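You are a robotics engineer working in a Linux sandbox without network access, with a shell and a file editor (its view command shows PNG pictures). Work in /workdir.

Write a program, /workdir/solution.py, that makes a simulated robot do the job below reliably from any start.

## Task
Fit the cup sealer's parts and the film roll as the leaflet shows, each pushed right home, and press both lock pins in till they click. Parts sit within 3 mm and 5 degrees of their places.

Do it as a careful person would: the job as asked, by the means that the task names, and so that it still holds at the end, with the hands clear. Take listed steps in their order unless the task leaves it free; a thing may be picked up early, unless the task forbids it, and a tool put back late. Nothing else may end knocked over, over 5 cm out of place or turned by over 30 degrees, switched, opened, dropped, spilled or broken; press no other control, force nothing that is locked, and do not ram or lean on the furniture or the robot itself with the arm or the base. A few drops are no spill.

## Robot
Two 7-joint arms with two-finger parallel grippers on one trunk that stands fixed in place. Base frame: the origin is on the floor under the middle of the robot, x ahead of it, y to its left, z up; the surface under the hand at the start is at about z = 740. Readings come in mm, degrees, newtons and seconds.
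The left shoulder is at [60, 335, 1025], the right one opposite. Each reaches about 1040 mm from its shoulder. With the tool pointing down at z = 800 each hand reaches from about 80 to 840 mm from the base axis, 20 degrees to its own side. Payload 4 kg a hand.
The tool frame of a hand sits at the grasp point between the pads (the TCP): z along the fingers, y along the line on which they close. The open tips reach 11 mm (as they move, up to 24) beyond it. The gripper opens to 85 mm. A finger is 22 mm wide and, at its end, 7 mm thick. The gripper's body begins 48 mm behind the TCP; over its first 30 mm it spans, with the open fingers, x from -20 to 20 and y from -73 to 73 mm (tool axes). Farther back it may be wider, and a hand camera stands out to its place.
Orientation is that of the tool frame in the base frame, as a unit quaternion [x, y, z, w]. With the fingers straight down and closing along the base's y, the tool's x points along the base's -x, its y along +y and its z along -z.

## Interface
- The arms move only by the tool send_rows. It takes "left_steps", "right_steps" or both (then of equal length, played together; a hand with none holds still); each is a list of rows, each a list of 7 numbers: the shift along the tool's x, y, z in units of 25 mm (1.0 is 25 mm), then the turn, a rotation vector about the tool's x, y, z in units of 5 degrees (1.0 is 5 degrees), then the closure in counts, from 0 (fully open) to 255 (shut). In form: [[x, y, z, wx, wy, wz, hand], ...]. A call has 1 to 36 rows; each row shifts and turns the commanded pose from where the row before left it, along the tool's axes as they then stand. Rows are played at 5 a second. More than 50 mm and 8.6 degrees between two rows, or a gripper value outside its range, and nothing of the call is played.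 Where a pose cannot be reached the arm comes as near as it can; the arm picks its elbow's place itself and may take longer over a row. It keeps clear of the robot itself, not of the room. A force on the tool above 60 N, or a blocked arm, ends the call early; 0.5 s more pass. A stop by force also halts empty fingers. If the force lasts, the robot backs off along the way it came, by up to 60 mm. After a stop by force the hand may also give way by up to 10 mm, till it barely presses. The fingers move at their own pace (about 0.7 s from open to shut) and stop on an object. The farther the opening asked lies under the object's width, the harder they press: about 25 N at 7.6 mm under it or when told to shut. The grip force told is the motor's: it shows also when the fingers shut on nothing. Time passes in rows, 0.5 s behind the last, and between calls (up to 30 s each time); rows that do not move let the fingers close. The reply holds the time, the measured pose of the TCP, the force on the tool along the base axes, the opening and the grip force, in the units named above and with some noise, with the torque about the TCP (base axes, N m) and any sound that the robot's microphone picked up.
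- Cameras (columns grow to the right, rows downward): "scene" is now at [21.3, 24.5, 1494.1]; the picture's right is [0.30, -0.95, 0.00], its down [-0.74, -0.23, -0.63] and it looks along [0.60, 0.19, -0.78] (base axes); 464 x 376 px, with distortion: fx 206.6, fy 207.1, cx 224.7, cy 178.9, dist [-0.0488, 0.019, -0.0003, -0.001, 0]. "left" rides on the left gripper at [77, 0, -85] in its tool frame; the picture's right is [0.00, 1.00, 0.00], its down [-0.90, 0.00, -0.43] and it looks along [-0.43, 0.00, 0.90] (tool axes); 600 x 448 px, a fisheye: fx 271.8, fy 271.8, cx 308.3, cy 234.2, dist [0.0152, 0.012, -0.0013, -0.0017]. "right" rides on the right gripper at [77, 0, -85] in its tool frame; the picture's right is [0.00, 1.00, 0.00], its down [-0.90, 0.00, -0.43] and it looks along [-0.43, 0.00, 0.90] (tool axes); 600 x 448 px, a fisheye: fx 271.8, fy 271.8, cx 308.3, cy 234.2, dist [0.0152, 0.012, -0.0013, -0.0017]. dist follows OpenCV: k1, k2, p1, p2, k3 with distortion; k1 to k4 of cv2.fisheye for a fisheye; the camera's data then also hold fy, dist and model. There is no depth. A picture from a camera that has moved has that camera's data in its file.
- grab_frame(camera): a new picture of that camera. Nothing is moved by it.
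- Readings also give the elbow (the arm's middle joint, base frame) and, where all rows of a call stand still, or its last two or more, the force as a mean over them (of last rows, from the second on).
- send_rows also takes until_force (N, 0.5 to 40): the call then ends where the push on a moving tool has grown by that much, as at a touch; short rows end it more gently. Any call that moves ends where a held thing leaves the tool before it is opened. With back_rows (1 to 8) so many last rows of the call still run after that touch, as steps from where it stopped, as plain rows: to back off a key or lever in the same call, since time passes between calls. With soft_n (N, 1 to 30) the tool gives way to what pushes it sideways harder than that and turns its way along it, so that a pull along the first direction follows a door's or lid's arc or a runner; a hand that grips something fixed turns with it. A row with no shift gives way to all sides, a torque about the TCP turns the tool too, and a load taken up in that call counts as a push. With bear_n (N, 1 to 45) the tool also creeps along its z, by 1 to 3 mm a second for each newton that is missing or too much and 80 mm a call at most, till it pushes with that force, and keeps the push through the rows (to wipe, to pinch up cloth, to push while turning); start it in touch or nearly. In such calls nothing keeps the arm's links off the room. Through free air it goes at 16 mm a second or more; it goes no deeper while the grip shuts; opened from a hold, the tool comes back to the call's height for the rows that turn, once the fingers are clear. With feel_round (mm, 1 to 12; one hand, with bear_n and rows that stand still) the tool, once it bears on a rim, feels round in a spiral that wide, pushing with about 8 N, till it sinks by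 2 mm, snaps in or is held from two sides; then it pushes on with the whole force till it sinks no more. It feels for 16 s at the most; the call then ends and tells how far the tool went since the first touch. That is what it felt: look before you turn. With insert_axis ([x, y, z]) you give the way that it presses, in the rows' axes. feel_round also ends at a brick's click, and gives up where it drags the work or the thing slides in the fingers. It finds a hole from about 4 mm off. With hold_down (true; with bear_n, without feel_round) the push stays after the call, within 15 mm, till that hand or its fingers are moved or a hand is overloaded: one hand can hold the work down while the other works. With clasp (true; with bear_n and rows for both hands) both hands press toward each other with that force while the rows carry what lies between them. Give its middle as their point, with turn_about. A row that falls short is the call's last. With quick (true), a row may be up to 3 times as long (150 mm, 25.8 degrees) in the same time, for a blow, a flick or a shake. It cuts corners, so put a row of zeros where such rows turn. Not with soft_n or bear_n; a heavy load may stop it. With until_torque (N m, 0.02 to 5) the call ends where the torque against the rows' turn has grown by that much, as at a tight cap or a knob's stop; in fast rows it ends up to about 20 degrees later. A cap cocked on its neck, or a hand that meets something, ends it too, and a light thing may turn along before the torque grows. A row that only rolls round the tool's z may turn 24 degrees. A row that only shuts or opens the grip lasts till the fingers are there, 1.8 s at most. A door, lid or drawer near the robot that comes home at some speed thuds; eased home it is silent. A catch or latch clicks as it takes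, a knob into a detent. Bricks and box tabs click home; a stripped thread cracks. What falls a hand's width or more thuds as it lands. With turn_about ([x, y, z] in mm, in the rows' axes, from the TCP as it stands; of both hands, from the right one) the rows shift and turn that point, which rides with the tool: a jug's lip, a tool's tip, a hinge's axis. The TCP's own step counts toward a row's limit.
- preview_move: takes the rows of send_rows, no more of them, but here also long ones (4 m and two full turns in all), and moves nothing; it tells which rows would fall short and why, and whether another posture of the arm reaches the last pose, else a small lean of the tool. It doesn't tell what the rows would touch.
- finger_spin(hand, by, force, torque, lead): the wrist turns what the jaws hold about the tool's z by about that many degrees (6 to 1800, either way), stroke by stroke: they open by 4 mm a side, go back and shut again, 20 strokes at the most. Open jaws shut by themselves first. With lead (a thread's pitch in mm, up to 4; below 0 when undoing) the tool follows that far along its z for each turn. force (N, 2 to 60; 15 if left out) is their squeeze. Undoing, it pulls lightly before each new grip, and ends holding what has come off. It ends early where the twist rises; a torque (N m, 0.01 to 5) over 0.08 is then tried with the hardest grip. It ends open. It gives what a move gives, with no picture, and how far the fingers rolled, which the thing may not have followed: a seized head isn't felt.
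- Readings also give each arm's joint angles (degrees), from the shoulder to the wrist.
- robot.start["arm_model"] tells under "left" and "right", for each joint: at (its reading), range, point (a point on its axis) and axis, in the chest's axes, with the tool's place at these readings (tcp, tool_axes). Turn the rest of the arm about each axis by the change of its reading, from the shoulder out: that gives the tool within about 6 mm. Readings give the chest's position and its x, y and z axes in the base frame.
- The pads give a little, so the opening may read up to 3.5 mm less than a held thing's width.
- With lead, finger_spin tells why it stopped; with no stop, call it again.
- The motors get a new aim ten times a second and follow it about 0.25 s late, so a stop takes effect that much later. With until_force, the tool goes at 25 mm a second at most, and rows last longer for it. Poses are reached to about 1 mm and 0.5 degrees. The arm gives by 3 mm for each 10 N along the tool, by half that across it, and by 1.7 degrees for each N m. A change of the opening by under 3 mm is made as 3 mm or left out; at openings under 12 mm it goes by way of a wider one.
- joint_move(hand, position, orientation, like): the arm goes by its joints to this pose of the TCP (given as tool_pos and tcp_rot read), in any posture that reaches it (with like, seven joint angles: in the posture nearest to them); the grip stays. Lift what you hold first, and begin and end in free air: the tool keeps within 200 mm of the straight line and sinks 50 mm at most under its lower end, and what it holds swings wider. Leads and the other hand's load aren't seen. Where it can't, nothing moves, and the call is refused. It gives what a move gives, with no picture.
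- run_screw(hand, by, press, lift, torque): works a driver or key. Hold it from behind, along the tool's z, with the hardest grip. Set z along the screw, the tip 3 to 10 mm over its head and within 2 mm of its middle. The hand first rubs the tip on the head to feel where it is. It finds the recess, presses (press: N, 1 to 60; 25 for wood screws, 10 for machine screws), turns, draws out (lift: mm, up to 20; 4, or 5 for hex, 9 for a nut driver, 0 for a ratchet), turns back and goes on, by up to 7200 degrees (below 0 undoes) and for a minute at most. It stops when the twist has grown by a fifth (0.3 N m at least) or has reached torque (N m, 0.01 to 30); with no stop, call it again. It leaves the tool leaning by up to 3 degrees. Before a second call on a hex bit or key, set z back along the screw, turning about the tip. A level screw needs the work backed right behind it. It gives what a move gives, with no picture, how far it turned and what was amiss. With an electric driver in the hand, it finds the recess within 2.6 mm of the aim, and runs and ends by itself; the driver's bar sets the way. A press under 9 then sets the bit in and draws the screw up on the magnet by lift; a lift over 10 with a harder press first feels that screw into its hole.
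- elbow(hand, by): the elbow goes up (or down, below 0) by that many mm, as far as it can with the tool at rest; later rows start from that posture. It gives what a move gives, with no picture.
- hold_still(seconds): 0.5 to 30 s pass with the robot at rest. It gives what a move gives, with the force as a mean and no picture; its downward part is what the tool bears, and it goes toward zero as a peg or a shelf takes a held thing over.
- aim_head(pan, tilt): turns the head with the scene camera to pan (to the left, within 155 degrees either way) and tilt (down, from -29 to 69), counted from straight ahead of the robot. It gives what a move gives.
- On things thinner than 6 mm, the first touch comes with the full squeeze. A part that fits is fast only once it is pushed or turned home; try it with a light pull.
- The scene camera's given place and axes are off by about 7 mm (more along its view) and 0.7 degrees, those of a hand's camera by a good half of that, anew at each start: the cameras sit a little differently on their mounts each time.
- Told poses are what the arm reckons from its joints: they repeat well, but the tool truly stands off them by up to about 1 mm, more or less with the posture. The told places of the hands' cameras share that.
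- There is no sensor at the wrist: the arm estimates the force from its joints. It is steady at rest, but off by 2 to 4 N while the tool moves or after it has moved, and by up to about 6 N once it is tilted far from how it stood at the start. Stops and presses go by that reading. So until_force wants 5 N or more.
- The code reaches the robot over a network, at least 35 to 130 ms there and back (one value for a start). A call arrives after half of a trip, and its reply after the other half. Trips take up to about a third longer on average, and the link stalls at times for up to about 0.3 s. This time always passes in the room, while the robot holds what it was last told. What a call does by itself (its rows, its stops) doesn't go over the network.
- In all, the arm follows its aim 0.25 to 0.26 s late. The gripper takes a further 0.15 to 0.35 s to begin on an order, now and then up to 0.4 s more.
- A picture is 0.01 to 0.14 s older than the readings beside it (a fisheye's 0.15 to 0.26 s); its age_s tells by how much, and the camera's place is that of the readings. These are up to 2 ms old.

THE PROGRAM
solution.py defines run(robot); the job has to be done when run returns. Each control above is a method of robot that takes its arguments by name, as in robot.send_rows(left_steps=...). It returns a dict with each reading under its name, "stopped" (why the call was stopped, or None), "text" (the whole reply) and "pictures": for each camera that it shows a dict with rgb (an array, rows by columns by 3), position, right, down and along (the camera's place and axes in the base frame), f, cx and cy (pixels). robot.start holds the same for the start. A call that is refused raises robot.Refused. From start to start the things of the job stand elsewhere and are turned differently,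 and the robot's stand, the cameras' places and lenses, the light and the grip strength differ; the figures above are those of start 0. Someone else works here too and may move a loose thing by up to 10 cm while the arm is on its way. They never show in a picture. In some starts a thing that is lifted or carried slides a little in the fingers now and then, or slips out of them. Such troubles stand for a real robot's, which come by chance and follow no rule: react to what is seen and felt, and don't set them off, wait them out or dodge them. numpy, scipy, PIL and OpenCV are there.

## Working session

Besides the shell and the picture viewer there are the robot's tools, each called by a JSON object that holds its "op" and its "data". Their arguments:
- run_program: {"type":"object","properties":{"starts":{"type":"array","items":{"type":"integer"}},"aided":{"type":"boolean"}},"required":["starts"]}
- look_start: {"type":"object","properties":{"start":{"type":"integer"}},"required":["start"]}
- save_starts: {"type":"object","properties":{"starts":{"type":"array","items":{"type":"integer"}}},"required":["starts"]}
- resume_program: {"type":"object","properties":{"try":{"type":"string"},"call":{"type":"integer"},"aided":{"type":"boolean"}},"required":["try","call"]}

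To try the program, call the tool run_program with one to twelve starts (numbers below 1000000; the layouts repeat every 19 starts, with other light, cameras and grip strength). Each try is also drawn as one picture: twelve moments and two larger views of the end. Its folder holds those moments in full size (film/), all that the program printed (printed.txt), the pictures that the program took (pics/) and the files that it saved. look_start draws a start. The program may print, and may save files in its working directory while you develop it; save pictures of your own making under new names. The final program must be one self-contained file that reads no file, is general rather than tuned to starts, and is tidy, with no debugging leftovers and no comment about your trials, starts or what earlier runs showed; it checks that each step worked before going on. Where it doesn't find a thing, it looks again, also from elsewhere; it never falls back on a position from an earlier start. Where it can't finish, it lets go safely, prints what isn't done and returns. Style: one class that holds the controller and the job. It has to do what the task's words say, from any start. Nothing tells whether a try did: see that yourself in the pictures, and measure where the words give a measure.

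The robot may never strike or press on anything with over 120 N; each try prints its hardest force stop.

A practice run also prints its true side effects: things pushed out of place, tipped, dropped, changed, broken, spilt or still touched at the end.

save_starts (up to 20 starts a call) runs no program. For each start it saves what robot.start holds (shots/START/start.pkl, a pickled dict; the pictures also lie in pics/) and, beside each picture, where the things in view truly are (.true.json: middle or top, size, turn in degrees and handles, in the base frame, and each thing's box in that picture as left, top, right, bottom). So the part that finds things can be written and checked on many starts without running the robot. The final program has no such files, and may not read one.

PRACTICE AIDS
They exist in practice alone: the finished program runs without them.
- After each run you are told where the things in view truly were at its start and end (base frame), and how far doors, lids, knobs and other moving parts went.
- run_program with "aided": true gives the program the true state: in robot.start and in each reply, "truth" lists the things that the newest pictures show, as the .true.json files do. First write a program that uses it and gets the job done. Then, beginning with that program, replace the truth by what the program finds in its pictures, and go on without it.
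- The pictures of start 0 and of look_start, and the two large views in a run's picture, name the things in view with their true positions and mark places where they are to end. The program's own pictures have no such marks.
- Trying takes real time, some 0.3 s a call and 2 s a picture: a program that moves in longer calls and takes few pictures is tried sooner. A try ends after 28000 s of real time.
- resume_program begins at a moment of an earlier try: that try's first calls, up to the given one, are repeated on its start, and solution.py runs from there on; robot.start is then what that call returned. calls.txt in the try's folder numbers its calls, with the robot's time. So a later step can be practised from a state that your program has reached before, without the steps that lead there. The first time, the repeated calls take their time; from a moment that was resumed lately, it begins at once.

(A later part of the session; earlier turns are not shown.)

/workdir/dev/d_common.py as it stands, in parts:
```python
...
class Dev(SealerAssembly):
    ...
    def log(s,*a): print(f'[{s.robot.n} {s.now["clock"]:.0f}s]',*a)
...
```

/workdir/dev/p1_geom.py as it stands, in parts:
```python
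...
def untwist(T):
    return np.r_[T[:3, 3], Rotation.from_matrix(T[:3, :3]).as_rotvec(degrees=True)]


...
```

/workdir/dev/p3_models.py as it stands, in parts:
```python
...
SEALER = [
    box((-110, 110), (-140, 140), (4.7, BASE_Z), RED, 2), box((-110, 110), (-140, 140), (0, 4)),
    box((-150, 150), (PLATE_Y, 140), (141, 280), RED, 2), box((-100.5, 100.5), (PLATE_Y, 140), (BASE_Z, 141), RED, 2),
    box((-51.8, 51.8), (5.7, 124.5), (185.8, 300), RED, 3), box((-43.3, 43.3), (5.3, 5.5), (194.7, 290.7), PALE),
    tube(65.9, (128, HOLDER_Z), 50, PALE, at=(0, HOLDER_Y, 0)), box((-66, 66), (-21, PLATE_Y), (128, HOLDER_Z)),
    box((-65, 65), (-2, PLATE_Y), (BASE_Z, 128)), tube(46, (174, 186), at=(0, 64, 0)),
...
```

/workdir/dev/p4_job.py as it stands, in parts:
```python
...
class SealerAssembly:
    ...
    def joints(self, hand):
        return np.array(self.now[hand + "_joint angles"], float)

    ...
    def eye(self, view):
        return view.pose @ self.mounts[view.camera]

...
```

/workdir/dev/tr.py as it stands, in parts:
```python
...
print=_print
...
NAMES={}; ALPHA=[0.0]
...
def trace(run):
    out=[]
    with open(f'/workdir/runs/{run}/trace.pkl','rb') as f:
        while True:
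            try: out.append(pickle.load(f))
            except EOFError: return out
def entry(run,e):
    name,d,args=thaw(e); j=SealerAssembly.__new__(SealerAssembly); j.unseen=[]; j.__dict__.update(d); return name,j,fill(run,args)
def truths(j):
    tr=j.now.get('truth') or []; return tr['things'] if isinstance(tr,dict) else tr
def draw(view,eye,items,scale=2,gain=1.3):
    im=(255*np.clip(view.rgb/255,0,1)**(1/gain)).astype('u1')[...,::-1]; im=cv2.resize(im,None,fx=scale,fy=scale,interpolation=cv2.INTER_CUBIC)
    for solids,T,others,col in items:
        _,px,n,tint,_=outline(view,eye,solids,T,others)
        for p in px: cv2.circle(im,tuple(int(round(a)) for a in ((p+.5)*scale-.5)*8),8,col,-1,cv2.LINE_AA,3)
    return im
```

```bash
cd /workdir/runs; grep -h heard 011_start*/log.txt | cut -c1-200; for s in 5 9 12; do echo == $s; grep -A24 "PLAN left lock" 011_start$s/log.txt | cut -c1-170 | head -24; done; grep -h "found\|mounts 1" 011_start*/log.txt | cut -c1-700
```

```text
[579 904s]     send r 20.4mm {'until_f': 28.0} F [ 2.2 -1.4 15.1] at [-118.6  -43.9  282.6] o 16.0  {'heard': 'snap'}
[633 998s]     send r 20.9mm {'until_f': 28.0} F [ 4.  -1.9 15.8] at [-117.7  -44.6  282.6] o 16.1  {'heard': 'snap'}
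[613 916s]     send l 18.0mm {'until_f': 28.0} F [-5.1 -3.7 19.4] at [-117.4  -47.6  282.6] o 15.5  {'heard': 'snap'}
[636 1020s]     send l 21.0mm {'until_f': 28.0} F [-2.6 -0.9 19.5] at [-117.5  -45.2  281.7] o 16.0  {'heard': 'snap'}
== 5
[559 850s] PLAN left lock pin left cost 57 tilt 30 w 16 cam dn n=38 3.4s
[565 862s]   track pin [ 0.3  0.7 -3.2] at [254.5 218.5 740. ] 0.71 0.58 0.63 [31] err [-0.5  1.5 -0.5] -0
[571 868s]   track pin [0.1 0.  0. ] at [254.6 218.5 740. ] 0.64 0.54 0.68 [30 43] err [-0.6  1.5 -0.5] -0
[577 873s]   track pin [ 0.2 -0.2 -0. ] at [254.8 218.3 740. ] 0.60 0.53 0.69 [43 51] err [-0.8  1.7 -0.5] -0
[582 878s]   grip left 15.5 43.9
[588 884s]   held  true-est [-1.7  0.3  0.9] -0
[592 892s]   held  true-est [-1.5  0.3  0.9] 1
[592 892s]   sealer [ 0.6  0.5 -0.3  0.1] 0.79/373
[598 897s]   held  true-est [-2.  -0.3  0.8] 1
[598 897s]   sealer [ 0.1  0.3 -0.6  0. ] 0.82/740
[604 902s]   held  true-est [-1.6 -0.4  0.5] 1
[604 902s]   sealer [-0.1  0.1 -0.6  0. ] 0.83/759
[608 905s]   enter rim 19 left 23.2
[609 907s]     send l 11.2mm {'until_f': 6} F [ 0.9 -4.2  1.1] at [-118.1  -47.5  303.8] o 15.5 STOP row 7 (left hand): the force on the tool changed b 
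[610 908s]     send l 6.7mm {'until_f': 6} F [ 0.7 -2.7  0.5] at [-118.1  -47.6  303.7] o 15.5 STOP row 5 (left hand): the force on the tool changed b 
[611 912s]     send l 0.0mm {'bear_n': 7, 'feel_ro': 2.5} F [-1.9 -1.   1.5] at [-117.8  -48.1  288.3] o 15.5 STOP row 3 (left hand): it sank and bears again, or is  {'th
[613 916s]     send l 18.0mm {'until_f': 28.0} F [-5.1 -3.7 19.4] at [-117.4  -47.6  282.6] o 15.5  {'heard': 'snap'}
[613 916s]   slid left lock pin short 0 left -2.5 felt False
[616 921s]   PUSH left lock pin
[617 923s]   grip left 0.0 35.5
[620 927s]   sealer [ 0.3 -0.  -0.3  0. ] 0.90/350
[625 932s]     send l 24.1mm {'until_f': 28.0} F [-0.4 -0.6 -0.2] at [-115.5  -42.7  305.2] o 0.0  
[626 935s]     send l 18.8mm {'until_f': 28.0} F [-1.5 -2.8 20.3] at [-116.   -41.5  296.6] o 0.0  
[626 935s]   slid left lock pin short 0 left -3.1 felt False
== 9
[586 954s] PLAN left lock pin left cost 57 tilt 15 w 16 cam dn n=36 2.8s
[593 968s]   track pin [ 0.7  1.1 -2.4] at [306.2 141.4 740. ] 0.76 0.67 0.65 [30] err [ 0.8  0.6 -0.5] -0
[599 975s]   track pin [-0.  -0.1 -0. ] at [306.2 141.3 740. ] 0.75 0.63 0.78 [30 42] err [ 0.8  0.7 -0.5] -0
[605 981s]   track pin [0.  0.  0.1] at [306.2 141.4 740.1] 0.65 0.57 0.68 [42 52] err [ 0.7  0.7 -0.6] -0
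[607 984s]   grip left 16.0 36.6
[613 990s]   held  true-est [-1.1  0.3 -0.3] -0
[617 997s]   held  true-est [-0.6  0.2  0.1] 1
[617 997s]   sealer [-0.1  0.7 -0.1  0. ] 0.80/347
[623 1003s]   held  true-est [-0.2  0.3  0.4] -1
[623 1003s]   sealer [-0.   0.3 -0.2 -0. ] 0.80/725
[629 1008s]   held  true-est [-0.7  0.5  0.1] -0
[629 1008s]   sealer [ 0.  -0.  -0.1 -0. ] 0.80/781
[633 1012s]   enter rim 19 left 24.6
[634 1015s]     send l 12.6mm {'until_f': 6} F [ 1.4 -0.1  0.9] at [-117.4  -44.5  296.2] o 16.0  
[635 1016s]     send l 4.8mm {'until_f': 28.0} F [-0.1 -0.6  3.7] at [-117.7  -44.7  293.1] o 16.0  
[636 1020s]     send l 21.0mm {'until_f': 28.0} F [-2.6 -0.9 19.5] at [-117.5  -45.2  281.7] o 16.0  {'heard': 'snap'}
[636 1020s]   slid left lock pin short 0 left -3.7 felt False
[639 1025s]   PUSH left lock pin
[640 1027s]   grip left 0.0 29.2
[643 1031s]   sealer [-0.  -0.1 -0.   0. ] 0.76/310
[648 1036s]     send l 23.6mm {'until_f': 28.0} F [ 0.9 -0.7  0.6] at [-117.9  -44.8  306. ] o 0.0  
[649 1040s]     send l 19.4mm {'until_f': 28.0} F [-1.4  0.2 18.4] at [-117.3  -44.6  297. ] o 0.0  
[649 1040s]   slid left lock pin short 0 left -3.0 felt False
[650 1041s]   pushed False
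== 12
[583 939s] PLAN left lock pin right cost 46 tilt 15 w 16 cam dn n=34 3.0s
[588 950s]   track pin [-1.2  0.9 -2.3] at [292.8 129.2 740. ] 0.53 0.29 0.53 [30] err [ 0.2 -0.2 -0.5] -0
[594 957s]   track pin [-0.1  0.1  0. ] at [292.7 129.3 740. ] 0.56 0.48 0.56 [30 41] err [ 0.3 -0.3 -0.5] -0
[600 962s]   track pin [-0.  -0.1  0. ] at [292.7 129.2 740. ] 0.59 0.37 0.60 [41 51] err [ 0.3 -0.2 -0.5] -0
[605 967s]   grip right 16.1 40.8
[611 973s]   held  true-est [-1.  -0.1  0.2] 1
[614 977s]   held  true-est [-0.7 -0.2 -0.2] 1
[614 977s]   sealer [-0.   0.7 -0.1  0. ] 0.76/338
[620 982s]   held  true-est [-1.5  0.1  0.3] 1
[620 982s]   sealer [ 0.1  0.1 -0.2  0. ] 0.79/714
[626 988s]   held  true-est [-1.6 -0.3  0.1] -0
[626 988s]   sealer [ 0.1 -0.  -0.2  0. ] 0.82/777
[630 991s]   enter rim 19 left 24.3
[631 994s]     send r 12.3mm {'until_f': 6} F [ 0.3 -0.1  0.2] at [-117.9  -44.5  297.6] o 16.1  
[632 994s]     send r 6.3mm {'until_f': 28.0} F [2.1 0.3 3.9] at [-117.6  -44.8  292.8] o 16.1  
[633 998s]     send r 20.9mm {'until_f': 28.0} F [ 4.  -1.9 15.8] at [-117.7  -44.6  282.6] o 16.1  {'heard': 'snap'}
[633 998s]   slid left lock pin short 0 left -2.7 felt False
[636 1003s]   PUSH left lock pin
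[637 1005s]   grip right 0.0 32.9
[641 1011s]   sealer [-0.1 -0.   0.   0. ] 0.78/126
[646 1016s]     send r 23.9mm {'until_f': 28.0} F [ 0.   1.1 -1.5] at [-120.1  -42.   305.7] o 0.0  
[647 1020s]     send r 19.1mm {'until_f': 28.0} F [ 0.9  0.1 10.4] at [-120.5  -41.9  297. ] o 0.0  
[647 1020s]   slid left lock pin short 0 left -3.0 felt False
[648 1021s]   pushed False
[37 101s] mounts 10 0.73 [476.51  -2.21 740.02 -93.89] [ 4.8   1.8   0.19 -0.21 -0.05 -0.03] [ 1.2  -0.64  7.18  0.04  0.02 -0.53] [0.76 0.75 0.78 0.67 0.85 0.79 0.65 0.84 0.64 0.63 0.68 0.57 0.7  0.67 0.64 0.63 0.58 0.54 0.64 0.58]
[37 101s] found spool [ 641 -315  742] 0.72 | outer disc [296 408 746] 0.74 | pan [ 348 -244  744] 0.94 | inner disc [483 384 746] 0.74 | pin [236 251 750] LYING 0.62 | pin [326 277 743] 0.59 | roll [401 263 745] 0.68 | ring [ 345 -381  745] 0.74 | roller [ 516 -221  744] 0.84 | roller [ 516 -286  744] 0.83 missing [] 125s leaflet [array([600.03, 379.18,  -0.67])]
[48 129s] mounts 10 0.78 [467.56  69.01 740.12 -89.84] [ 5.08  3.11  6.08  0.04 -0.16 -0.09] [-1.54  3.5   6.38 -0.04 -0.16 -0.24] [0.79 0.72 0.76 0.65 0.84 0.79 0.76 0.83 0.81 0.73 0.67 0.56 0.63 0.73 0.63 0.65 0.6  0.57 0.61 0.53]
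[48 129s] found spool [ 531 -319  747] 0.65 | outer disc [335 444 747] 0.70 | pan [ 359 -187  746] 0.92 | inner disc [484 428 747] 0.80 | pin [319 349 743] 0.60 | pin [294 128 742] 0.51 | roll [396 311 746] 0.63 | ring [ 395 -325  747] 0.78 | roller [ 526 -229  745] 0.87 | roller [ 526 -164  745] 0.81 missing [] 145s leaflet [array([637.73, 447.95,  -3.61])]
[88 220s] found pan [ 360 -188  745] 0.93 missing [] 8s leaflet [array([637.73, 447.95,  -3.61])]
[41 110s] mounts 10 0.76 [533.55  66.61 739.77 -88.79] [ 0.91  1.89 -4.46  0.08  0.41 -0.11] [ 0.54 -0.81 -3.74 -0.06  0.11  0.38] [0.74 0.75 0.7  0.74 0.8  0.8  0.61 0.84 0.83 0.74 0.68 0.64 0.52 0.7  0.62 0.62 0.58 0.61 0.58 0.57]
[41 110s] found spool [ 572 -325  745] 0.70 | outer disc [403 461 747] 0.68 | pan [ 399 -192  745] 0.91 | inner disc [551 431 746] 0.68 | pin [357 155 743] 0.50 | pin [277 326 742] 0.47 | roll [466 311 746] 0.73 | ring [ 462 -313  745] 0.68 | roller [ 566 -170  745] 0.88 | roller [ 566 -235  744] 0.84 missing [] 150s leaflet [array([643.55, 444.11,  -0.03])]
[42 111s] mounts 10 0.79 [478.05  53.61 740.32 -88.14] [ 0.78  2.56 -0.79 -0.18  0.48 -0.03] [ 0.29 -1.44  0.86 -0.08 -0.13 -0.08] [0.77 0.79 0.74 0.69 0.84 0.8  0.72 0.82 0.83 0.78 0.68 0.61 0.59 0.69 0.58 0.64 0.6  0.61 0.56 0.57]
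[42 111s] found spool [ 618 -253  742] 0.69 | outer disc [331 430 746] 0.75 | pan [ 348 -193  745] 0.91 | inner disc [500 430 746] 0.75 | pin [254 218 743] 0.73 | pin [350 237 743] 0.61 | roll [415 310 746] 0.68 | ring [ 412 -313  745] 0.74 | roller [ 517 -235  744] 0.85 | roller [ 516 -170  745] 0.81 missing [] 141s leaflet [array([585.51, 441.41,  -0.71])]
[126 258s] found ring [ 371 -249  744] 0.74 missing [] 2s leaflet [array([585.51, 441.41,  -0.71])]
[39 105s] mounts 10 0.76 [479.56  48.16 739.74 -93.33] [ 1.66 -2.91 -4.42  0.02  0.06  0.22] [ 1.56 -0.47 -2.16 -0.09 -0.09 -0.5 ] [0.81 0.69 0.73 0.66 0.84 0.8  0.7  0.83 0.76 0.69 0.68 0.49 0.65 0.69 0.59 0.61 0.59 0.56 0.61 0.5 ]
[39 105s] found spool [ 541 -428  742] 0.74 | outer disc [307 447 746] 0.71 | pan [ 347 -194  745] 0.89 | inner disc [499 429 746] 0.76 | pin [245 184 743] 0.53 | pin [248 256 743] 0.50 | roll [414 309 745] 0.67 | ring [ 411 -314  745] 0.73 | roller [ 515 -236  745] 0.86 | roller [ 515 -172  744] 0.78 missing [] 154s leaflet [array([614.13, 447.9 ,  -0.56])]
[220 384s] found roller [ 515 -237  744] 0.76 missing [] 2s leaflet [array([614.13, 447.9 ,  -0.56])]
[242 423s] found  missing ['roller'] 2s leaflet [array([614.13, 447.9 ,  -0.56])]
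[254 454s] found  missing ['roller'] 3s leaflet [array([614.13, 447.9 ,  -0.56])]
[268 493s] found roller [ 515 -236  744] 0.79 missing [] 4s leaflet [array([614.13, 447.9 ,  -0.56])]
[355 625s] found roller [930  44 752] LYING 0.82 missing [] 27s leaflet [array([614.13, 447.9 ,  -0.56])]
[51 141s] mounts 12 0.71 [546.63 100.39 739.69  -9.64] [-2.69  1.63 10.64 -0.25 -0.18 -0.54] [-1.71 -1.33  1.3  -0.62  0.23  0.03] [0.69 0.7  0.66 0.65 0.6  0.63 0.82 0.76 0.63 0.79 0.74 0.68 0.71 0.69 0.63 0.69 0.72 0.69 0.66 0.59 0.59 0.68 0.69 0.63]
[51 141s] found spool [ 522 -276  745] 0.68 | outer disc [325 493 746] 0.71 | pan [ 348 -144  745] 0.89 | inner disc [495 480 746] 0.67 | pin [277 407 743] 0.70 | pin [306 140 742] 0.45 | roll [401 366 746] 0.65 | ring [ 411 -264  745] 0.67 | roller [ 516 -185  745] 0.88 | roller [ 516 -120  744] 0.83 missing [] 153s leaflet [array([621.92, 497.08,   0.62])]
```

```bash
cd /workdir/runs; sed -n '/PLAN inner/,$p' 011_start3/log.txt | cut -c1-190 | head -110
```

```text
[273 464s] PLAN inner reel disc left cost 61 tilt 45 w 4 cam dn n=7 1.1s
[281 482s]   track inner disc [-1.2 -1.5  0.2] at [550.1 429.9 746. ] 0.32 0.93 0.93 [119] err [ 0.9  0.1 -0.5] -0
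[287 489s]   track inner disc [0.1 0.2 0.1] at [550.2 430.  746.1] 0.30 0.90 0.90 [119 138] err [ 0.8 -0.  -0.6] -0
[293 496s]   track inner disc [ 0.   0.1 -0.1] at [550.2 430.1 746. ] 0.23 0.91 0.91 [138 121] err [ 0.8 -0.1 -0.5] -0
[298 501s]   grip left 3.9 39.0
[304 507s]   held  true-est [ 0.4 -0.1  1.4] -0
[309 518s]   held  true-est [0.6 0.  1.7] -0
[309 518s]   sealer [-0.2 -0.3 -0.3 -0.1] 0.81/435
[315 523s]   held  true-est [0.6 0.2 0.9] -0
[315 523s]   sealer [-0.1  0.  -0.2 -0.1] 0.83/896
[316 524s]   enter rim 178.0 left 184.9
[317 527s]     send l 13.9mm {'until_f': 6} F [-1.1  0.4  0.6] at [-118.  -121.6  281.6] o 3.9  
[318 535s]     send l 141.0mm {'until_f': 8.0} F [-1.1  0.   0.9] at [-118.    20.3  281.8] o 3.9  
[319 537s]     send l 23.5mm {'until_f': 8.0} F [-0.9 -1.5  1.7] at [-117.7   44.3  282. ] o 3.9  
[320 538s]     send l 11.3mm {'until_f': 8.0} F [ 0.4 -2.1  1.1] at [-118.    47.2  281.9] o 3.9 STOP row 6 (left hand): the force on the tool changed b 
[320 538s]   slid inner reel disc short 0 left 1.7 felt True
[323 545s]   PUSH inner reel disc
[329 554s]   sealer [-0.4 -0.1 -0.  -0. ] 0.11/301 [ 4.5 -0.1  0.   5.7] 0.24/299
[330 556s]     send l 6.7mm {'until_f': 9} F [-4.2 -1.5  4.1] at [-121.    -8.4  254.1] o 22.9 STOP row 2 (left hand): the force on the tool changed b 
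[334 559s]     send l 22.5mm {'until_f': 8.0} F [-3.6 -2.8  4.5] at [-119.8   -7.4  254.3] o 22.9 STOP row 3 (left hand): the force on the tool changed b 
[335 561s]     send l 22.3mm {'until_f': 8.0} F [-3.9 -1.1  4.4] at [-120.9    0.   255.3] o 22.4 STOP row 6 (left hand): the force on the tool changed b 
[336 563s]     send l 14.9mm {'until_f': 8.0} F [-3.4 -0.4  4.3] at [-120.5    8.   255.2] o 22.9 STOP row 6 (left hand): the force on the tool changed b 
[336 563s]   slid inner reel disc short 0 left 12.9 felt False
[337 564s]   pushed False
inner reel disc: it is not right home
[337 564s]   PUSH inner reel disc
[341 568s]   sealer [-0.3 -0.2 -0.   0. ] 0.08/336 [ 0.7 -4.1  0.1  2.5] 0.20/322
[346 573s]     send l 36.6mm {'until_f': 8.0} F [-4.5 -2.8  3.4] at [-119.1  -21.6  253. ] o 22.9 STOP row 3 (left hand): the force on the tool changed b 
[347 574s]     send l 36.5mm {'until_f': 8.0} F [-3.8 -0.6  3.9] at [-120.3  -18.8  253.7] o 22.4 STOP row 3 (left hand): the force on the tool changed b 
[348 576s]     send l 33.7mm {'until_f': 8.0} F [-5.2 -0.3  3.6] at [-120.3  -15.7  254. ] o 22.4 STOP row 4 (left hand): the force on the tool changed b 
[348 576s]   slid inner reel disc short 0 left 36.6 felt False
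[349 577s]   pushed False
inner reel disc: it is not right home
[349 577s]   PUSH inner reel disc
[353 580s]   sealer [ 0.5  0.2 -0.   0. ] 0.10/324 [ 3.7 -3.1 -0.  -3.9] 0.18/335
[358 585s]     send l 59.5mm {'until_f': 8.0} F [-4.2 -2.5  4.3] at [-117.9  -44.1  252.1] o 23.1 STOP row 3 (left hand): the force on the tool changed b 
[359 587s]     send l 59.0mm {'until_f': 8.0} F [-4.2 -0.5  4.5] at [-119.1  -41.5  253.2] o 22.9 STOP row 3 (left hand): the force on the tool changed b 
[360 588s]     send l 56.5mm {'until_f': 8.0} F [-4.4 -0.5  5. ] at [-119.3  -38.7  253.5] o 22.9 STOP row 4 (left hand): the force on the tool changed b 
[360 588s]   slid inner reel disc short 0 left 59.7 felt False
[361 589s]   pushed False
inner reel disc: it is not right home
[361 589s]   PUSH inner reel disc
[365 592s]   sealer [-0.3  0.3  0.   0. ] 0.09/332 [ 5.4 -1.8  0.  -3. ] 0.30/332
[370 597s]     send l 84.3mm {'until_f': 8.0} F [-3.5 -0.6  2.6] at [-119.3  -68.1  251.5] o 22.4 STOP row 2 (left hand): the force on the tool changed b 
[371 598s]     send l 71.2mm {'until_f': 8.0} F [-4.6 -0.5  2.2] at [-119.3  -65.8  251.1] o 22.4 STOP row 4 (left hand): the force on the tool changed b 
[372 600s]     send l 70.9mm {'until_f': 8.0} F [-4.1  0.2  3.4] at [-120.1  -61.7  251.6] o 22.4 STOP row 5 (left hand): the force on the tool changed b 
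[372 600s]   slid inner reel disc short 0 left 82.7 felt False
[373 601s]   pushed False
inner reel disc: it is not right home
[373 601s]   PUSH inner reel disc
[377 605s]   sealer [ 0.4 -0.2  0.   0. ] 0.06/346 [17.5 -3.   0.3  4. ] 0.75/358
[382 616s]     send l 106.6mm {'until_f': 8.0} F [0.4 0.4 0.5] at [-118.4   13.4  252.6] o 21.3  
[383 618s]     send l 14.3mm {'until_f': 8.0} F [-0.1 -1.2  0.8] at [-117.8   20.8  252.1] o 21.3 STOP row 10 (left hand): the force on the tool changed  
[383 618s]   slid inner reel disc short 0 left 0.1 felt True
[384 621s]   pushed True
[384 621s] DONE inner reel disc
[384 621s] SAVED 5 real 1198s robot 926s
[384 621s] PLAN film roll left cost 109 tilt 35 w 13.2 cam up n=8 2.5s
[389 632s]   track roll [-0.5 -0.7  0.5] at [465.5 310.3 746.4] 0.56 0.96 0.96 [292] err [ 0.2 -0.4 -0.4] -0
[395 638s]   track roll [-0.  -0.3  0.2] at [465.5 310.1 746.7] 0.53 0.97 0.97 [294 366] err [ 0.3 -0.1 -0.7] -0
[401 645s]   track roll [0.1 0.  0.1] at [465.6 310.1 746.8] 0.46 0.97 0.98 [363 407] err [ 0.3 -0.1 -0.8] -0
[406 651s]   grip left 13.5 42.6
[412 657s]   held  true-est [-1.6  0.6 -0.9] 1
[418 669s]   held  true-est [-1.2  0.9 -0.1] -0
[418 669s]   sealer [-0.  -0.1 -0.  -0. ] 0.10/241 [-13.1  -1.6   0.2  -0.9] 0.56/299
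[424 675s]   held  true-est [-1.4  0.8 -0.1] -0
[424 675s]   sealer [ 0.  -0.3  0.2 -0. ] 0.57/522
[428 678s]   enter rim 173.0 left 180.1
[429 681s]     send l 14.1mm {'until_f': 6} F [ 1.7  0.2 -3.6] at [ -85.2 -176.9  214.4] o 13.5  
[430 689s]     send l 140.5mm {'until_f': 8.0} F [ 3.7 -0.4 -4.1] at [-86.2 -37.4 213.9] o 13.5  
[430 689s]   slid film roll short 25 left 26.0 felt False
[433 695s]   PUSH film roll
[437 701s]   sealer [-0.  -0.1 -0.3 -0.1] 0.47/262 [-0.1 -9.8  0.1 -0.2] 0.62/268
[442 709s]     send l 49.8mm {'until_f': 8.0} F [ 1.4 -0.7  1.1] at [-118.4  -42.6  239.9] o 77.5 STOP row 13 (left hand): the force on the tool changed  
[443 710s]     send l 3.9mm {'until_f': 8.0} F [ 0.4 -1.4  1.6] at [-118.4  -42.5  239.8] o 77.5 STOP row 2 (left hand): the force on the tool changed b 
[444 711s]     send l 3.8mm {'until_f': 8.0} F [ 0.9 -1.1  1.3] at [-118.4  -42.5  239.9] o 77.5 STOP row 2 (left hand): the force on the tool changed b 
[444 711s]   slid film roll short 0 left 9.8 felt False
[445 713s]   pushed False
film roll: it is not right home
[445 713s]   PUSH film roll
[449 717s]   sealer [ 0.2  0.  -0.2 -0.1] 0.44/266 [ 0.2 -9.7  0.3 -0.1] 0.57/274
[454 723s]     send l 33.7mm {'until_f': 8.0} F [ 1.9 -1.4 -0.5] at [-118.8  -42.5  238.5] o 77.5 STOP row 9 (left hand): the force on the tool changed b 
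[455 724s]     send l 3.8mm {'until_f': 8.0} F [ 1.2 -8.9 -0.1] at [-118.9  -42.   238.6] o 78.5  
[455 724s]   slid film roll short 0 left 9.3 felt False
[456 725s]   pushed False
film roll: it is not right home
[456 725s]   PUSH film roll
[460 729s]   sealer [-0.1 -0.  -0.3 -0. ] 0.43/265 [-0.1 -9.9  0.2  0. ] 0.58/269
[465 735s]     send l 33.9mm {'until_f': 8.0} F [ 2.4 -1.3  0.3] at [-120.1  -42.8  239.1] o 77.5 STOP row 9 (left hand): the force on the tool changed b 
[466 737s]     send l 4.2mm {'until_f': 8.0} F [ 1.6 -1.7 -0.2] at [-119.9  -42.9  239.1] o 77.5 STOP row 3 (left hand): the force on the tool changed b 
[467 738s]     send l 4.2mm {'until_f': 8.0} F [-0.  -9.5 -0.4] at [-119.9  -41.8  239.1] o 78.5  
[467 738s]   slid film roll short 0 left 9.2 felt False
[468 739s]   pushed False
film roll: it is not right home
[468 739s]   PUSH film roll
[472 743s]   sealer [ 0.  -0.  -0.2 -0. ] 0.44/263 [ 0.  -9.6  0.2  0. ] 0.56/270
[477 750s]     send l 32.6mm {'until_f': 8.0} F [ 1.5 -0.9 -0.3] at [-119.4  -43.   239.2] o 77.5 STOP row 9 (left hand): the force on the tool changed b 
[478 751s]     send l 4.3mm {'until_f': 8.0} F [ 1.6 -0.6  0.4] at [-119.3  -43.   239.4] o 77.5 STOP row 3 (left hand): the force on the tool changed b 
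[479 753s]     send l 4.3mm {'until_f': 8.0} F [ 1.6 -0.5  0.1] at [-119.2  -43.   239.5] o 77.5 STOP row 3 (left hand): the force on the tool changed b 
[479 753s]   slid film roll short 0 left 10.3 felt False
[480 754s]   pushed False
film roll: it is not right home
[480 754s]   PUSH film roll
[484 758s]   sealer [-0.  -0.1 -0.2 -0. ] 0.44/268 [ -0.  -10.1   0.3   0.1] 0.58/271
[489 765s]     send l 33.9mm {'until_f': 8.0} F [ 1.8 -1.1 -0.2] at [-118.8  -42.8  239.6] o 77.5 STOP row 9 (left hand): the force on the tool changed b 
[490 766s]     send l 4.1mm {'until_f': 8.0} F [ 2.1 -1.6 -1. ] at [-118.7  -42.7  239.7] o 77.5 STOP row 3 (left hand): the force on the tool changed b 
[491 768s]     send l 4.0mm {'until_f': 8.0} F [ 1.7 -9.1  0.1] at [-118.8  -41.9  239.7] o 78.5  
[491 768s]   slid film roll short 0 left 9.2 felt False
[492 769s]   pushed False
film roll: it is not right home
```

```bash
cd /workdir/runs; ls 011_start3; sed -n '318,332p;404,420p' 011_start3/calls.txt | cut -c1-260; ls 011_start3/pics | grep png | sed -n '55,75p' | tr '\n' ' '
```

```text
calls.txt
film
film.png
log.txt
pics
printed.txt
solution.py
state_0.pkl
state_1.pkl
state_2.pkl
state_3.pkl
state_4.pkl
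state_5.pkl
trace.pkl
318 534.8 s send_rows
319 536.7 s send_rows
320 538.5 s send_rows
321 539.7 s send_rows
322 541.2 s send_rows
323 545.2 s send_rows
324 546.8 s send_rows
325 549.2 s joint_move
326 551.5 s joint_move
327 552.7 s joint_move
328 553.9 s hold_still
329 554.0 s grab_frame
330 555.7 s send_rows
331 556.5 s send_rows
332 557.4 s send_rows
404 648.4 s send_rows
405 649.3 s send_rows
406 650.7 s send_rows
407 651.8 s hold_still
408 651.9 s grab_frame
409 653.8 s send_rows
410 656.0 s send_rows
411 657.1 s hold_still
412 657.3 s grab_frame
413 660.9 s joint_move
414 663.3 s joint_move
415 665.7 s joint_move
416 667.8 s joint_move
417 668.9 s hold_still
418 669.0 s grab_frame
419 671.2 s send_rows
420 672.0 s send_rows
429_left.png 435_left.png 441_left.png 449_left.png 453_left.png 459_left.png 465_left.png 479_left.png 491_left.png 503_left.png 515_left.png 527_left.png 540_left.png 552_left.png 564_left.png 
```

```bash
cd /workdir/runs; sed -n '/PLAN left guide/,$p' 011_start7/log.txt | cut -c1-190 | head -75
```

```text
[142 263s] PLAN left guide roller right cost 77 tilt 30 w 17.7 cam up n=12 2.1s
[150 280s]   track roller [-3.3  0.4  0.2] at [ 511.4 -171.4  744.2] 0.76 0.72 0.88 [69] err [2.6 0.8 1.4] -2
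[156 287s]   track roller [-5.7 -1.7  0.6] at [ 505.7 -173.1  744.8] 0.66 0.69 0.88 [20 87] err [5.4 1.7 0.9] -4
[162 292s]   track roller [-7.3 -2.1  1.3] at [ 498.4 -175.2  746.1] 0.64 0.52 0.83 [ 27 102] err [9.  2.7 0. ] -8
[167 298s]   grip right 17.3 23.0
[173 303s]   held  true-est [7.9 0.2 2.3] -7
[181 317s]   held  true-est [13.  -0.3  4.1] -13
[181 317s]   sealer [ 0.4  0.7  0.3 -0. ] 0.79/351
[187 323s]   held  true-est [12.5  0.7  4.1] -13
[187 323s]   sealer [0.3 0.5 0.3 0. ] 0.79/731
[191 326s]   enter rim 146.0 left 152.8
[192 329s]     send r 13.8mm {'until_f': 6} F [ 1.4  2.4 -0.7] at [ -82.8 -152.6  163.6] o 17.3  
[193 336s]     send r 132.9mm {'until_f': 8.0} F [-0.8  4.9 -0.8] at [-85.3 -46.7 160.9] o 17.3 STOP row 30 (right hand): the force on the tool changed 
[194 338s]     send r 27.0mm {'until_f': 8.0} F [ 0.   3.4 -2.1] at [-87.4 -40.1 156.8] o 17.3 STOP row 7 (right hand): the force on the tool changed  
[195 340s]     send r 20.4mm {'until_f': 8.0} F [0.2 4.6 0.2] at [-90.7 -33.  153.5] o 17.3 STOP row 9 (right hand): the force on the tool changed  
[195 340s]   slid left guide roller short 0 left 19.3 felt False
[198 346s]   PUSH left guide roller
[202 350s]   sealer [ 0.1 -0.1  0.7 -0. ] 0.29/436 [-4.3  3.7  0.1 -2.1] 0.71/502
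[207 356s]     send r 42.7mm {'until_f': 8.0} F [-0.2  3.6  1.5] at [-81.8 -42.2 156.9] o 12.2  
[208 359s]     send r 13.0mm {'until_f': 8.0} F [0.3 3.9 0.1] at [-82.1 -29.  156.5] o 12.2  
[208 359s]   slid left guide roller short 0 left -6.9 felt False
left guide roller: the roller is not on the sealer
[220 384s] found roller [ 515 -237  744] 0.76 missing [] 2s leaflet [array([614.13, 447.9 ,  -0.56])]
[220 384s] PLAN left guide roller right cost 97 tilt 40 w 17.7 cam up n=32 2.5s
[225 396s]   track roller [-4.8  3.5 -4.2] at [ 510.4 -233.2  740. ] 0.68 0.55 0.35 [16] err [ 5.6 -1.9  5.5] -0
[231 403s]   track roller [0. 0. 0.] at [ 510.4 -233.2  740. ] 0.52 0.53 0.46 [22 13] err [ 5.6 -1.9  5.5] -0
left guide roller: the roller is no longer where it was seen
[242 423s] found  missing ['roller'] 2s leaflet [array([614.13, 447.9 ,  -0.56])]
[254 454s] found  missing ['roller'] 3s leaflet [array([614.13, 447.9 ,  -0.56])]
[268 493s] found roller [ 515 -236  744] 0.79 missing [] 4s leaflet [array([614.13, 447.9 ,  -0.56])]
[268 493s] PLAN left guide roller right cost 91 tilt 40 w 17.7 cam dn n=32 2.8s
[273 507s]   track roller [ 1.  -0.2  1.1] at [ 515.8 -236.5  746. ] 0.85 0.86 0.86 [59] err [ 0.3  1.4 -0.5] -0
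[279 514s]   track roller [-0.   0.1 -0.2] at [ 515.7 -236.4  745.8] 0.84 0.89 0.88 [59 73] err [ 0.4  1.4 -0.3] -0
[285 519s]   track roller [-0.1 -0.1  0.1] at [ 515.6 -236.5  745.8] 0.84 0.86 0.86 [73 82] err [ 0.5  1.5 -0.3] -0
[290 524s]   grip right 17.6 23.5
[296 530s]   held  true-est [-1.4 -0.2  0.3] -0
[302 542s]   held  true-est [-1.6 -0.5  1.5] -1
[302 542s]   sealer [-0.6  0.1  0.1  0.1] 0.77/430
[308 547s]   held  true-est [-1.2  0.4  1.4] 0
[308 547s]   sealer [-0.1  0.   0.2  0.1] 0.79/896
[312 550s]   enter rim 146.0 left 153.3
[313 553s]     send r 14.3mm {'until_f': 6} F [ 0.5  3.  -1.4] at [ -82.4 -152.   165.4] o 17.3  
[314 560s]     send r 133.2mm {'until_f': 8.0} F [0.4 2.1 2.1] at [-81.7 -19.8 166.3] o 17.3  
[315 563s]     send r 13.7mm {'until_f': 8.0} F [1.2 2.  3. ] at [-81.6 -13.8 166.1] o 17.3 STOP row 9 (right hand): the force on the tool changed  
[315 563s]   slid left guide roller short 0 left 1.0 felt True
[318 570s]   PUSH left guide roller
[323 576s]   sealer [ 0.1 -0.3  0.3 -0.1] 0.85/601
[328 581s]     send r 23.7mm {'until_f': 8.0} F [ 0.4  3.5 -0.4] at [-80.3 -41.8 152.2] o 13.0  
[329 584s]     send r 13.0mm {'until_f': 8.0} F [0.5 3.5 0.3] at [-81.  -35.7 152.2] o 12.2 STOP row 10 (right hand): the force on the tool changed 
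[329 584s]   slid left guide roller short 0 left 0.2 felt True
[330 585s]   pushed True
[330 585s] DONE left guide roller
[330 585s] SAVED 3 real 1043s robot 769s
[330 585s] PLAN right guide roller right cost 73 tilt 40 w 17.7 cam up n=7 1.7s
[336 595s]   track roller [ 8.1 -8.7  0. ] at [ 522.7 -244.5  743.7] 0.09 0.09 0.70 [69] err [ 27.5 373.6  83.8] 89
[342 601s]   track roller [0. 0. 0.] at [ 522.7 -244.5  743.7] 0.01 0.04 0.06 [19 27] err [ 27.5 373.6  83.8] 89
right guide roller: the roller is no longer where it was seen
[355 625s] found roller [930  44 752] LYING 0.82 missing [] 27s leaflet [array([614.13, 447.9 ,  -0.56])]
right guide roller: no hand finds a way to pick it and fit it
right guide roller: no hand finds a way to pick it and fit it
right guide roller: no hand finds a way to pick it and fit it
right guide roller: no hand finds a way to pick it and fit it
right guide roller: no hand finds a way to pick it and fit it
right guide roller: no hand finds a way to pick it and fit it
right guide roller: no hand finds a way to pick it and fit it
[355 625s] FAILED right guide roller
Not done: right guide roller, inner reel disc, film roll, outer reel disc, take-up spool, left lock pin, right lock pin
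```

```bash
cd /workdir/dev; export OMP_NUM_THREADS=1 OPENBLAS_NUM_THREADS=1; cat mont.py; cat > /tmp/a.py <<'E'
exec(open('/workdir/dev/tr.py').read())
run='011_start3'; T=trace(run); ims=[]
for e in T:
    if e[0]=='track_sealer':
        name,j,args=entry(run,e)
        if 305<j.robot<440:
            v=args[0][-1][0]; s=[t for t in truths(j) if t['name']=='cup sealer']
            print(j.robot,NAMES[id(v.rgb)][0],s and (s[0]['centre'],s[0]['yaw']),untwist(j.sealer)[[0,1,5]],j.joints('left'))
            ims.append(draw(v,j.eye(v),[(SEALER,j.sealer,[],(0,255,0))],1))
im=np.vstack([np.hstack((ims+[ims[0]*0]*3)[i:i+3]) for i in (0,3,6)]); cv2.imwrite('/tmp/m.png',im)
E
python /tmp/a.py
```

```text
import sys,cv2,numpy as np,glob
def mont(fs,out='/tmp/a.png',cols=4,crop=None,scale=1.0,flip=True,gain=1.0):
    ims=[]
    for f in fs:
        im=cv2.imread(f) if isinstance(f,str) else f
        if flip: im=im[::-1,::-1]
        if crop: im=im[crop[1]:crop[3],crop[0]:crop[2]]
        im=cv2.resize(im,None,fx=scale,fy=scale,interpolation=cv2.INTER_CUBIC if scale>1 else cv2.INTER_AREA)
        if gain!=1: im=(255*np.clip(im/255.,0,1)**(1/gain)).astype('u1')
        im=im.copy()
        if isinstance(f,str): cv2.putText(im,f.split('/')[-1][:-4],(3,14),0,0.5,(0,255,255),1)
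        ims.append(im)
    while len(ims)%cols: ims.append(ims[0]*0)
    cv2.imwrite(out,np.vstack([np.hstack(ims[i:i+cols]) for i in range(0,len(ims),cols)]))
309 345_left.png ([535.0, 69.0, 938.0], -90.0) [534.7  68.1 -89.5] [-41.9 -37.9 -55.5 137.9 -41.9  24.8  11.9]
315 352_left.png ([535.0, 69.0, 938.0], -90.0) [534.4  68.4 -89.6] [-47.8 -33.6 -61.3 135.8 -41.7  21.   12.9]
329 367_left.png ([534.0, 51.0, 940.0], -87.0) [534.4  68.5 -89.6] [-94.2 -29.3 -95.4 121.7 -60.4  23.6  37. ]
341 379_left.png ([532.0, 52.0, 938.0], -86.0) [534.3  68.9 -89.6] [-90.6 -29.4 -93.  122.7 -59.5  23.4  35.2]
353 392_left.png ([532.0, 52.0, 938.0], -86.0) [534.1  69.1 -89.6] [-83.8 -29.2 -88.1 125.9 -58.1  22.2  33.2]
365 404_left.png ([532.0, 52.0, 938.0], -86.0) [534.3  68.7 -89.6] [-76.9 -28.4 -83.5 128.9 -56.1  21.3  31.1]
377 416_left.png ([532.0, 52.0, 938.0], -86.0) [534.6  69.  -89.6] [-68.9 -26.9 -79.7 131.7 -48.4  18.6  22.3]
418 459_left.png ([519.0, 64.0, 938.0], -87.0) [531.7  51.5 -85.6] [ 66.   39.8 -32.3 122.5  59.5  94.6  59.2]
424 465_left.png ([519.0, 64.0, 938.0], -87.0) [529.2  64.4 -86.5] [ 62.2  38.1 -31.6 126.6  63.6  91.6  59.3]
437 479_left.png ([519.0, 64.0, 938.0], -87.0) [528.9  64.4 -86.6] [ 67.   35.8  -1.2 125.6  73.   78.8  82.9]
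```

```bash
cd /workdir/runs; sed -n '/PLAN drip/,/DONE drip/p' 011_start12/log.txt | cut -c1-190; echo; sed -n '/PLAN inner/,/DONE inner/p;/PLAN take/,/DONE take/p' 011_start9/log.txt | cut -c1-190; python - <<'E'
import re,glob
for f in sorted(glob.glob('/workdir/runs/011_*/log.txt')):
    step=''
    for l in open(f):
        if 'PLAN' in l: step=l.split('PLAN')[1][:20]
        m=re.search(r'held.*\[(.*)\] (\S+)',l.split(']',1)[-1])
        if m:
            v=[float(a) for a in m[1].split()]
            if max(map(abs,v))>2.2 or abs(float(m[2]))>1: print(f[-18:-8],step,l.strip())
E
```

```text
[48 129s] PLAN drip pan left cost 89 tilt 18 w 40 cam up n=8 0.6s
[55 171s]   track pan [-1.  -0.   0.9] at [ 357.9 -186.7  746.6] 0.52 0.85 0.83 [127] err [ 0.1 -0.3 -0.6] -0
[61 177s]   track pan [-0.2  0.  -0.1] at [ 357.7 -186.6  746.5] 0.74 0.86 0.86 [127 171] err [ 0.3 -0.4 -0.5] -0
[67 183s]   track pan [-0.  -0.1 -0.1] at [ 357.7 -186.7  746.4] 0.73 0.86 0.86 [171 206] err [ 0.3 -0.3 -0.4] -0
[72 189s]   grip left 40.0 40.7
drip pan: the pan slipped out of the left hand
[76 193s]     join l 0.0mm {} F [ 1.4 -1.4 -0.4] at [ 256.  -172.8   74.3] o 0.0 STOP ft hand): the held thing left the tool; the comman 
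[88 220s] found pan [ 360 -188  745] 0.93 missing [] 8s leaflet [array([637.73, 447.95,  -3.61])]
[88 220s] PLAN drip pan left cost 82 tilt 18 w 40 cam up n=8 1.1s
[94 239s]   track pan [-1.6 -0.4  1.4] at [ 358.4 -187.9  746.1] 0.55 0.69 0.78 [126] err [ 0.6 -0.2 -0.1] -0
[100 246s]   track pan [-0.2  0.3  0.3] at [ 358.2 -187.6  746.5] 0.41 0.82 0.82 [122 163] err [ 0.8 -0.5 -0.5] -0
[106 251s]   track pan [ 0.   0.1 -0.2] at [ 358.3 -187.5  746.3] 0.80 0.87 0.87 [163 198] err [ 0.7 -0.5 -0.3] -0
[111 257s]   grip left 40.0 40.9
[117 262s]   held  true-est [-0.2  0.2  0.1] -0
[120 266s]   held  true-est [0.1 0.4 1. ] -0
[120 266s]   sealer [0.3 0.3 0.2 0. ] 0.93/161
[126 276s]   held  true-est [-2.   0.3  4. ] 3
[126 276s]   sealer [-0.6 -0.1  0.5 -0. ] 0.88/332
[130 279s]   enter rim 8.0 left 16.5
[131 281s]     send l 15.5mm {'until_f': 6} F [ 1.7 -2.1  1. ] at [   0.3 -175.8   51.9] o 40.0 STOP row 9 (left hand): the force on the tool changed b 
[132 283s]     send l 6.6mm {'until_f': 6} F [ 2.  -2.6  5.5] at [   0.2 -176.1   46.5] o 40.0  
[133 285s]     send l 6.2mm {'until_f': 5} F [ 1.6 -1.5  1.5] at [  -0.3 -176.1   44.7] o 40.0 STOP row 6 (left hand): the force on the tool changed b 
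[135 288s]     send l 18.2mm {'until_f': 8.0} F [ 1.7 -1.1  1.5] at [  -0.3 -158.    45.5] o 40.0  
[136 290s]     send l 13.1mm {'until_f': 8.0} F [ 2.1 -2.5  1.2] at [   0.4 -153.    45. ] o 40.0 STOP row 8 (left hand): the force on the tool changed b 
[136 290s]   slid drip pan short 0 left 1.4 felt True
[139 295s] DONE drip pan

[281 498s] PLAN inner reel disc left cost 50 tilt 45 w 4 cam up n=9 1.2s
[287 511s]   track inner disc [ 1.3 -0.1  0.4] at [496.  479.8 746.2] 0.53 0.78 0.82 [89] err [-0.   0.1 -0.7] -0
[293 517s]   track inner disc [-0.2  0.   0.3] at [495.8 479.9 746.4] 0.47 0.86 0.87 [ 89 109] err [ 0.2  0.1 -0.9] -0
[299 523s]   track inner disc [0.1 0.1 0.2] at [495.8 480.  746.6] 0.33 0.89 0.90 [109 131] err [ 0.1  0.  -1.1] -0
[304 529s]   grip left 4.0 33.4
[310 535s]   held  true-est [-0.8 -0.5  0.6] -0
[310 535s]   route left None [40.  38.8] 6.1s
[318 559s]   held  true-est [-0.9 -0.1  1. ] -0
[318 559s]   sealer [-0.4  0.5  0.2 -0. ] 0.79/305
[324 565s]   held  true-est [-0.6  0.1  0.6] 0
[324 565s]   sealer [-0.   0.1  0.2 -0. ] 0.78/638
[328 568s]   enter rim 178.0 left 184.8
[329 571s]     send l 13.8mm {'until_f': 6} F [-0.8  0.1 -1. ] at [-137.7 -121.5  275.4] o 4.0  
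[330 579s]     send l 141.0mm {'until_f': 8.0} F [-0.9 -0.1 -0.5] at [-138.6   21.9  275.9] o 4.0  
[331 581s]     send l 23.5mm {'until_f': 8.0} F [-1.3  0.5 -1.2] at [-138.7   45.   276. ] o 4.0  
[332 583s]     send l 10.7mm {'until_f': 8.0} F [-1.5 -7.5 -0.1] at [-138.7   49.1  276.7] o 4.0  
[332 583s]   slid inner reel disc short 0 left -0.0 felt False
[335 591s]   PUSH inner reel disc
[340 598s]   sealer [-0.7  0.1  0.1 -0.1] 0.71/510
[345 604s]     send l 24.1mm {'until_f': 8.0} F [-0.4 -0.3 -0.8] at [-123.5   15.3  250. ] o 20.8  
[346 607s]     send l 12.3mm {'until_f': 8.0} F [-0.7 -7.7 -0.6] at [-123.7   21.1  250.1] o 20.8  
[346 607s]   slid inner reel disc short 0 left -0.1 felt False
[347 608s]   pushed False
inner reel disc: it is not right home
[347 608s]   PUSH inner reel disc
[351 611s]   sealer [ 0.1  0.2  0.  -0. ] 0.71/522
[356 617s]     send l 23.9mm {'until_f': 8.0} F [-0.6 -1.1 -0.6] at [-124.1   14.9  249.5] o 20.8  
[357 619s]     send l 12.7mm {'until_f': 8.0} F [ 0.5 -8.5 -1.7] at [-123.5   21.5  249.5] o 21.2  
[357 619s]   slid inner reel disc short 0 left -0.6 felt False
[358 621s]   pushed False
inner reel disc: it is not right home
[358 621s]   PUSH inner reel disc
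[362 624s]   sealer [-0.1 -0.1  0.  -0. ] 0.72/514
[367 629s]     send l 23.9mm {'until_f': 8.0} F [-0.3 -0.9 -0.8] at [-123.5   15.2  250. ] o 20.8  
[368 632s]     send l 12.4mm {'until_f': 8.0} F [ 0.  -1.7 -1.1] at [-123.6   21.2  250.4] o 20.8 STOP row 10 (left hand): the force on the tool changed  
[368 632s]   slid inner reel disc short 0 left -0.3 felt True
[369 634s]   pushed True
[369 634s] DONE inner reel disc
[496 825s] PLAN take-up spool left cost 36 tilt 45 w 44 cam up n=10 2.6s
[501 835s]   track spool [-1.1  1.1  1.2] at [ 520.6 -274.8  746.1] 0.47 0.78 0.78 [112] err [ 0.3 -0.3 -0.6] -0
[507 842s]   track spool [-0.1  0.1  0.1] at [ 520.5 -274.7  746.2] 0.43 0.78 0.78 [115 134] err [ 0.4 -0.3 -0.7] -0
[513 848s]   track spool [0.  0.2 0. ] at [ 520.5 -274.5  746.2] 0.35 0.80 0.80 [134 155] err [ 0.2 -0.4 -0.7] -0
[518 854s]   grip left 43.2 36.4
[524 859s]   held  true-est [0.1 0.  1.8] -1
[529 870s]   held  true-est [-0.  -0.6  0.5] -0
[529 870s]   sealer [-0.2 -0.1 -0.  -0.1] 0.76/153
[535 876s]   held  true-est [-0.4 -0.4  1.1] 0
[535 876s]   sealer [ 0.  -0.1  0.  -0.1] 0.78/310
[539 879s]   enter rim 178.0 left 184.6
[540 882s]     send l 13.6mm {'until_f': 6} F [-0.4  0.3 -2.2] at [ 113.2 -173.9  241.8] o 43.2  
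[541 890s]     send l 141.0mm {'until_f': 8.0} F [-4.2 -1.5 -1.3] at [114.  -34.9 241.5] o 43.2  
[542 892s]     send l 23.5mm {'until_f': 8.0} F [-6.  -1.8 -1.2] at [113.7 -11.5 241.4] o 43.2  
[543 895s]     send l 14.8mm {'until_f': 8.0} F [-4.6 -1.2 -0.1] at [113.8  -4.8 241.5] o 43.2 STOP row 12 (left hand): the force on the tool changed  
[543 895s]   slid take-up spool short 0 left 1.4 felt True
[546 901s]   PUSH take-up spool
[550 906s]   sealer [ 0.3 -0.1  0.1 -0. ] 0.67/189
[555 912s]     send l 23.9mm {'until_f': 8.0} F [-1.  -0.2 -0.9] at [114.9 -49.5 241. ] o 31.2  
[556 915s]     send l 13.2mm {'until_f': 8.0} F [ 1.  -6.8 -0.7] at [114.6 -42.6 240.8] o 31.2  
[556 915s]   slid take-up spool short 0 left -0.4 felt False
[557 916s]   pushed False
take-up spool: it is not right home
[557 916s]   PUSH take-up spool
[561 920s]   sealer [ 0.2 -0.1  0.3  0. ] 0.71/186
[562 922s]     send l 23.9mm {'until_f': 8.0} F [-1.4  0.2 -1.1] at [114.3 -49.6 241.2] o 31.2  
[563 925s]     send l 13.3mm {'until_f': 8.0} F [-1.3 -6.5 -0.7] at [114.1 -42.5 240.8] o 31.2  
[563 925s]   slid take-up spool short 0 left -0.5 felt False
[564 926s]   pushed False
take-up spool: it is not right home
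[564 926s]   PUSH take-up spool
[568 930s]   sealer [-0.2 -0.1  0.1 -0. ] 0.68/192
[573 936s]     send l 24.2mm {'until_f': 8.0} F [-0.4 -0.3 -0.8] at [115.7 -49.5 240.4] o 31.2  
[574 938s]     send l 13.2mm {'until_f': 8.0} F [-0.2 -5.9 -0.8] at [115.1 -42.2 240.4] o 31.2  
[574 938s]   slid take-up spool short 0 left -0.8 felt False
[575 940s]   pushed False
take-up spool: it is not right home
[575 940s]   PUSH take-up spool
[579 944s]   sealer [ 0.2  0.   0.2 -0. ] 0.69/190
[584 949s]     send l 23.7mm {'until_f': 8.0} F [-0.2  0.8 -0.9] at [115.5 -49.6 241.4] o 31.2  
[585 952s]     send l 13.3mm {'until_f': 8.0} F [-0.4 -0.4  0.1] at [115.3 -42.5 241.1] o 31.2 STOP row 11 (left hand): the force on the tool changed  
[585 952s]   slid take-up spool short 0 left -0.5 felt True
[586 954s]   pushed True
[586 954s] DONE take-up spool
11_start12  drip pan left cost  [126 276s]   held  true-est [-2.   0.3  4. ] 3
11_start12  left guide roller r [231 414s]   held  true-est [-3.3 -0.2  2.8] -4
11_start12  left guide roller r [237 420s]   held  true-est [-3.1 -0.5  3.4] -4
11_start12  outer reel disc rig [489 805s]   held  true-est [-2.2  0.   1.9] -6
11_start12  outer reel disc rig [495 810s]   held  true-est [-1.8 -0.1  1.5] -5
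011_start7  drip pan left cost  [71 173s]   held  true-est [0.1 0.1 3.3] 3
011_start7  drip pan left cost  [77 183s]   held  true-est [ 1.  -0.   3.1] 2
011_start7  left guide roller r [173 303s]   held  true-est [7.9 0.2 2.3] -7
011_start7  left guide roller r [181 317s]   held  true-est [13.  -0.3  4.1] -13
011_start7  left guide roller r [187 323s]   held  true-est [12.5  0.7  4.1] -13
```

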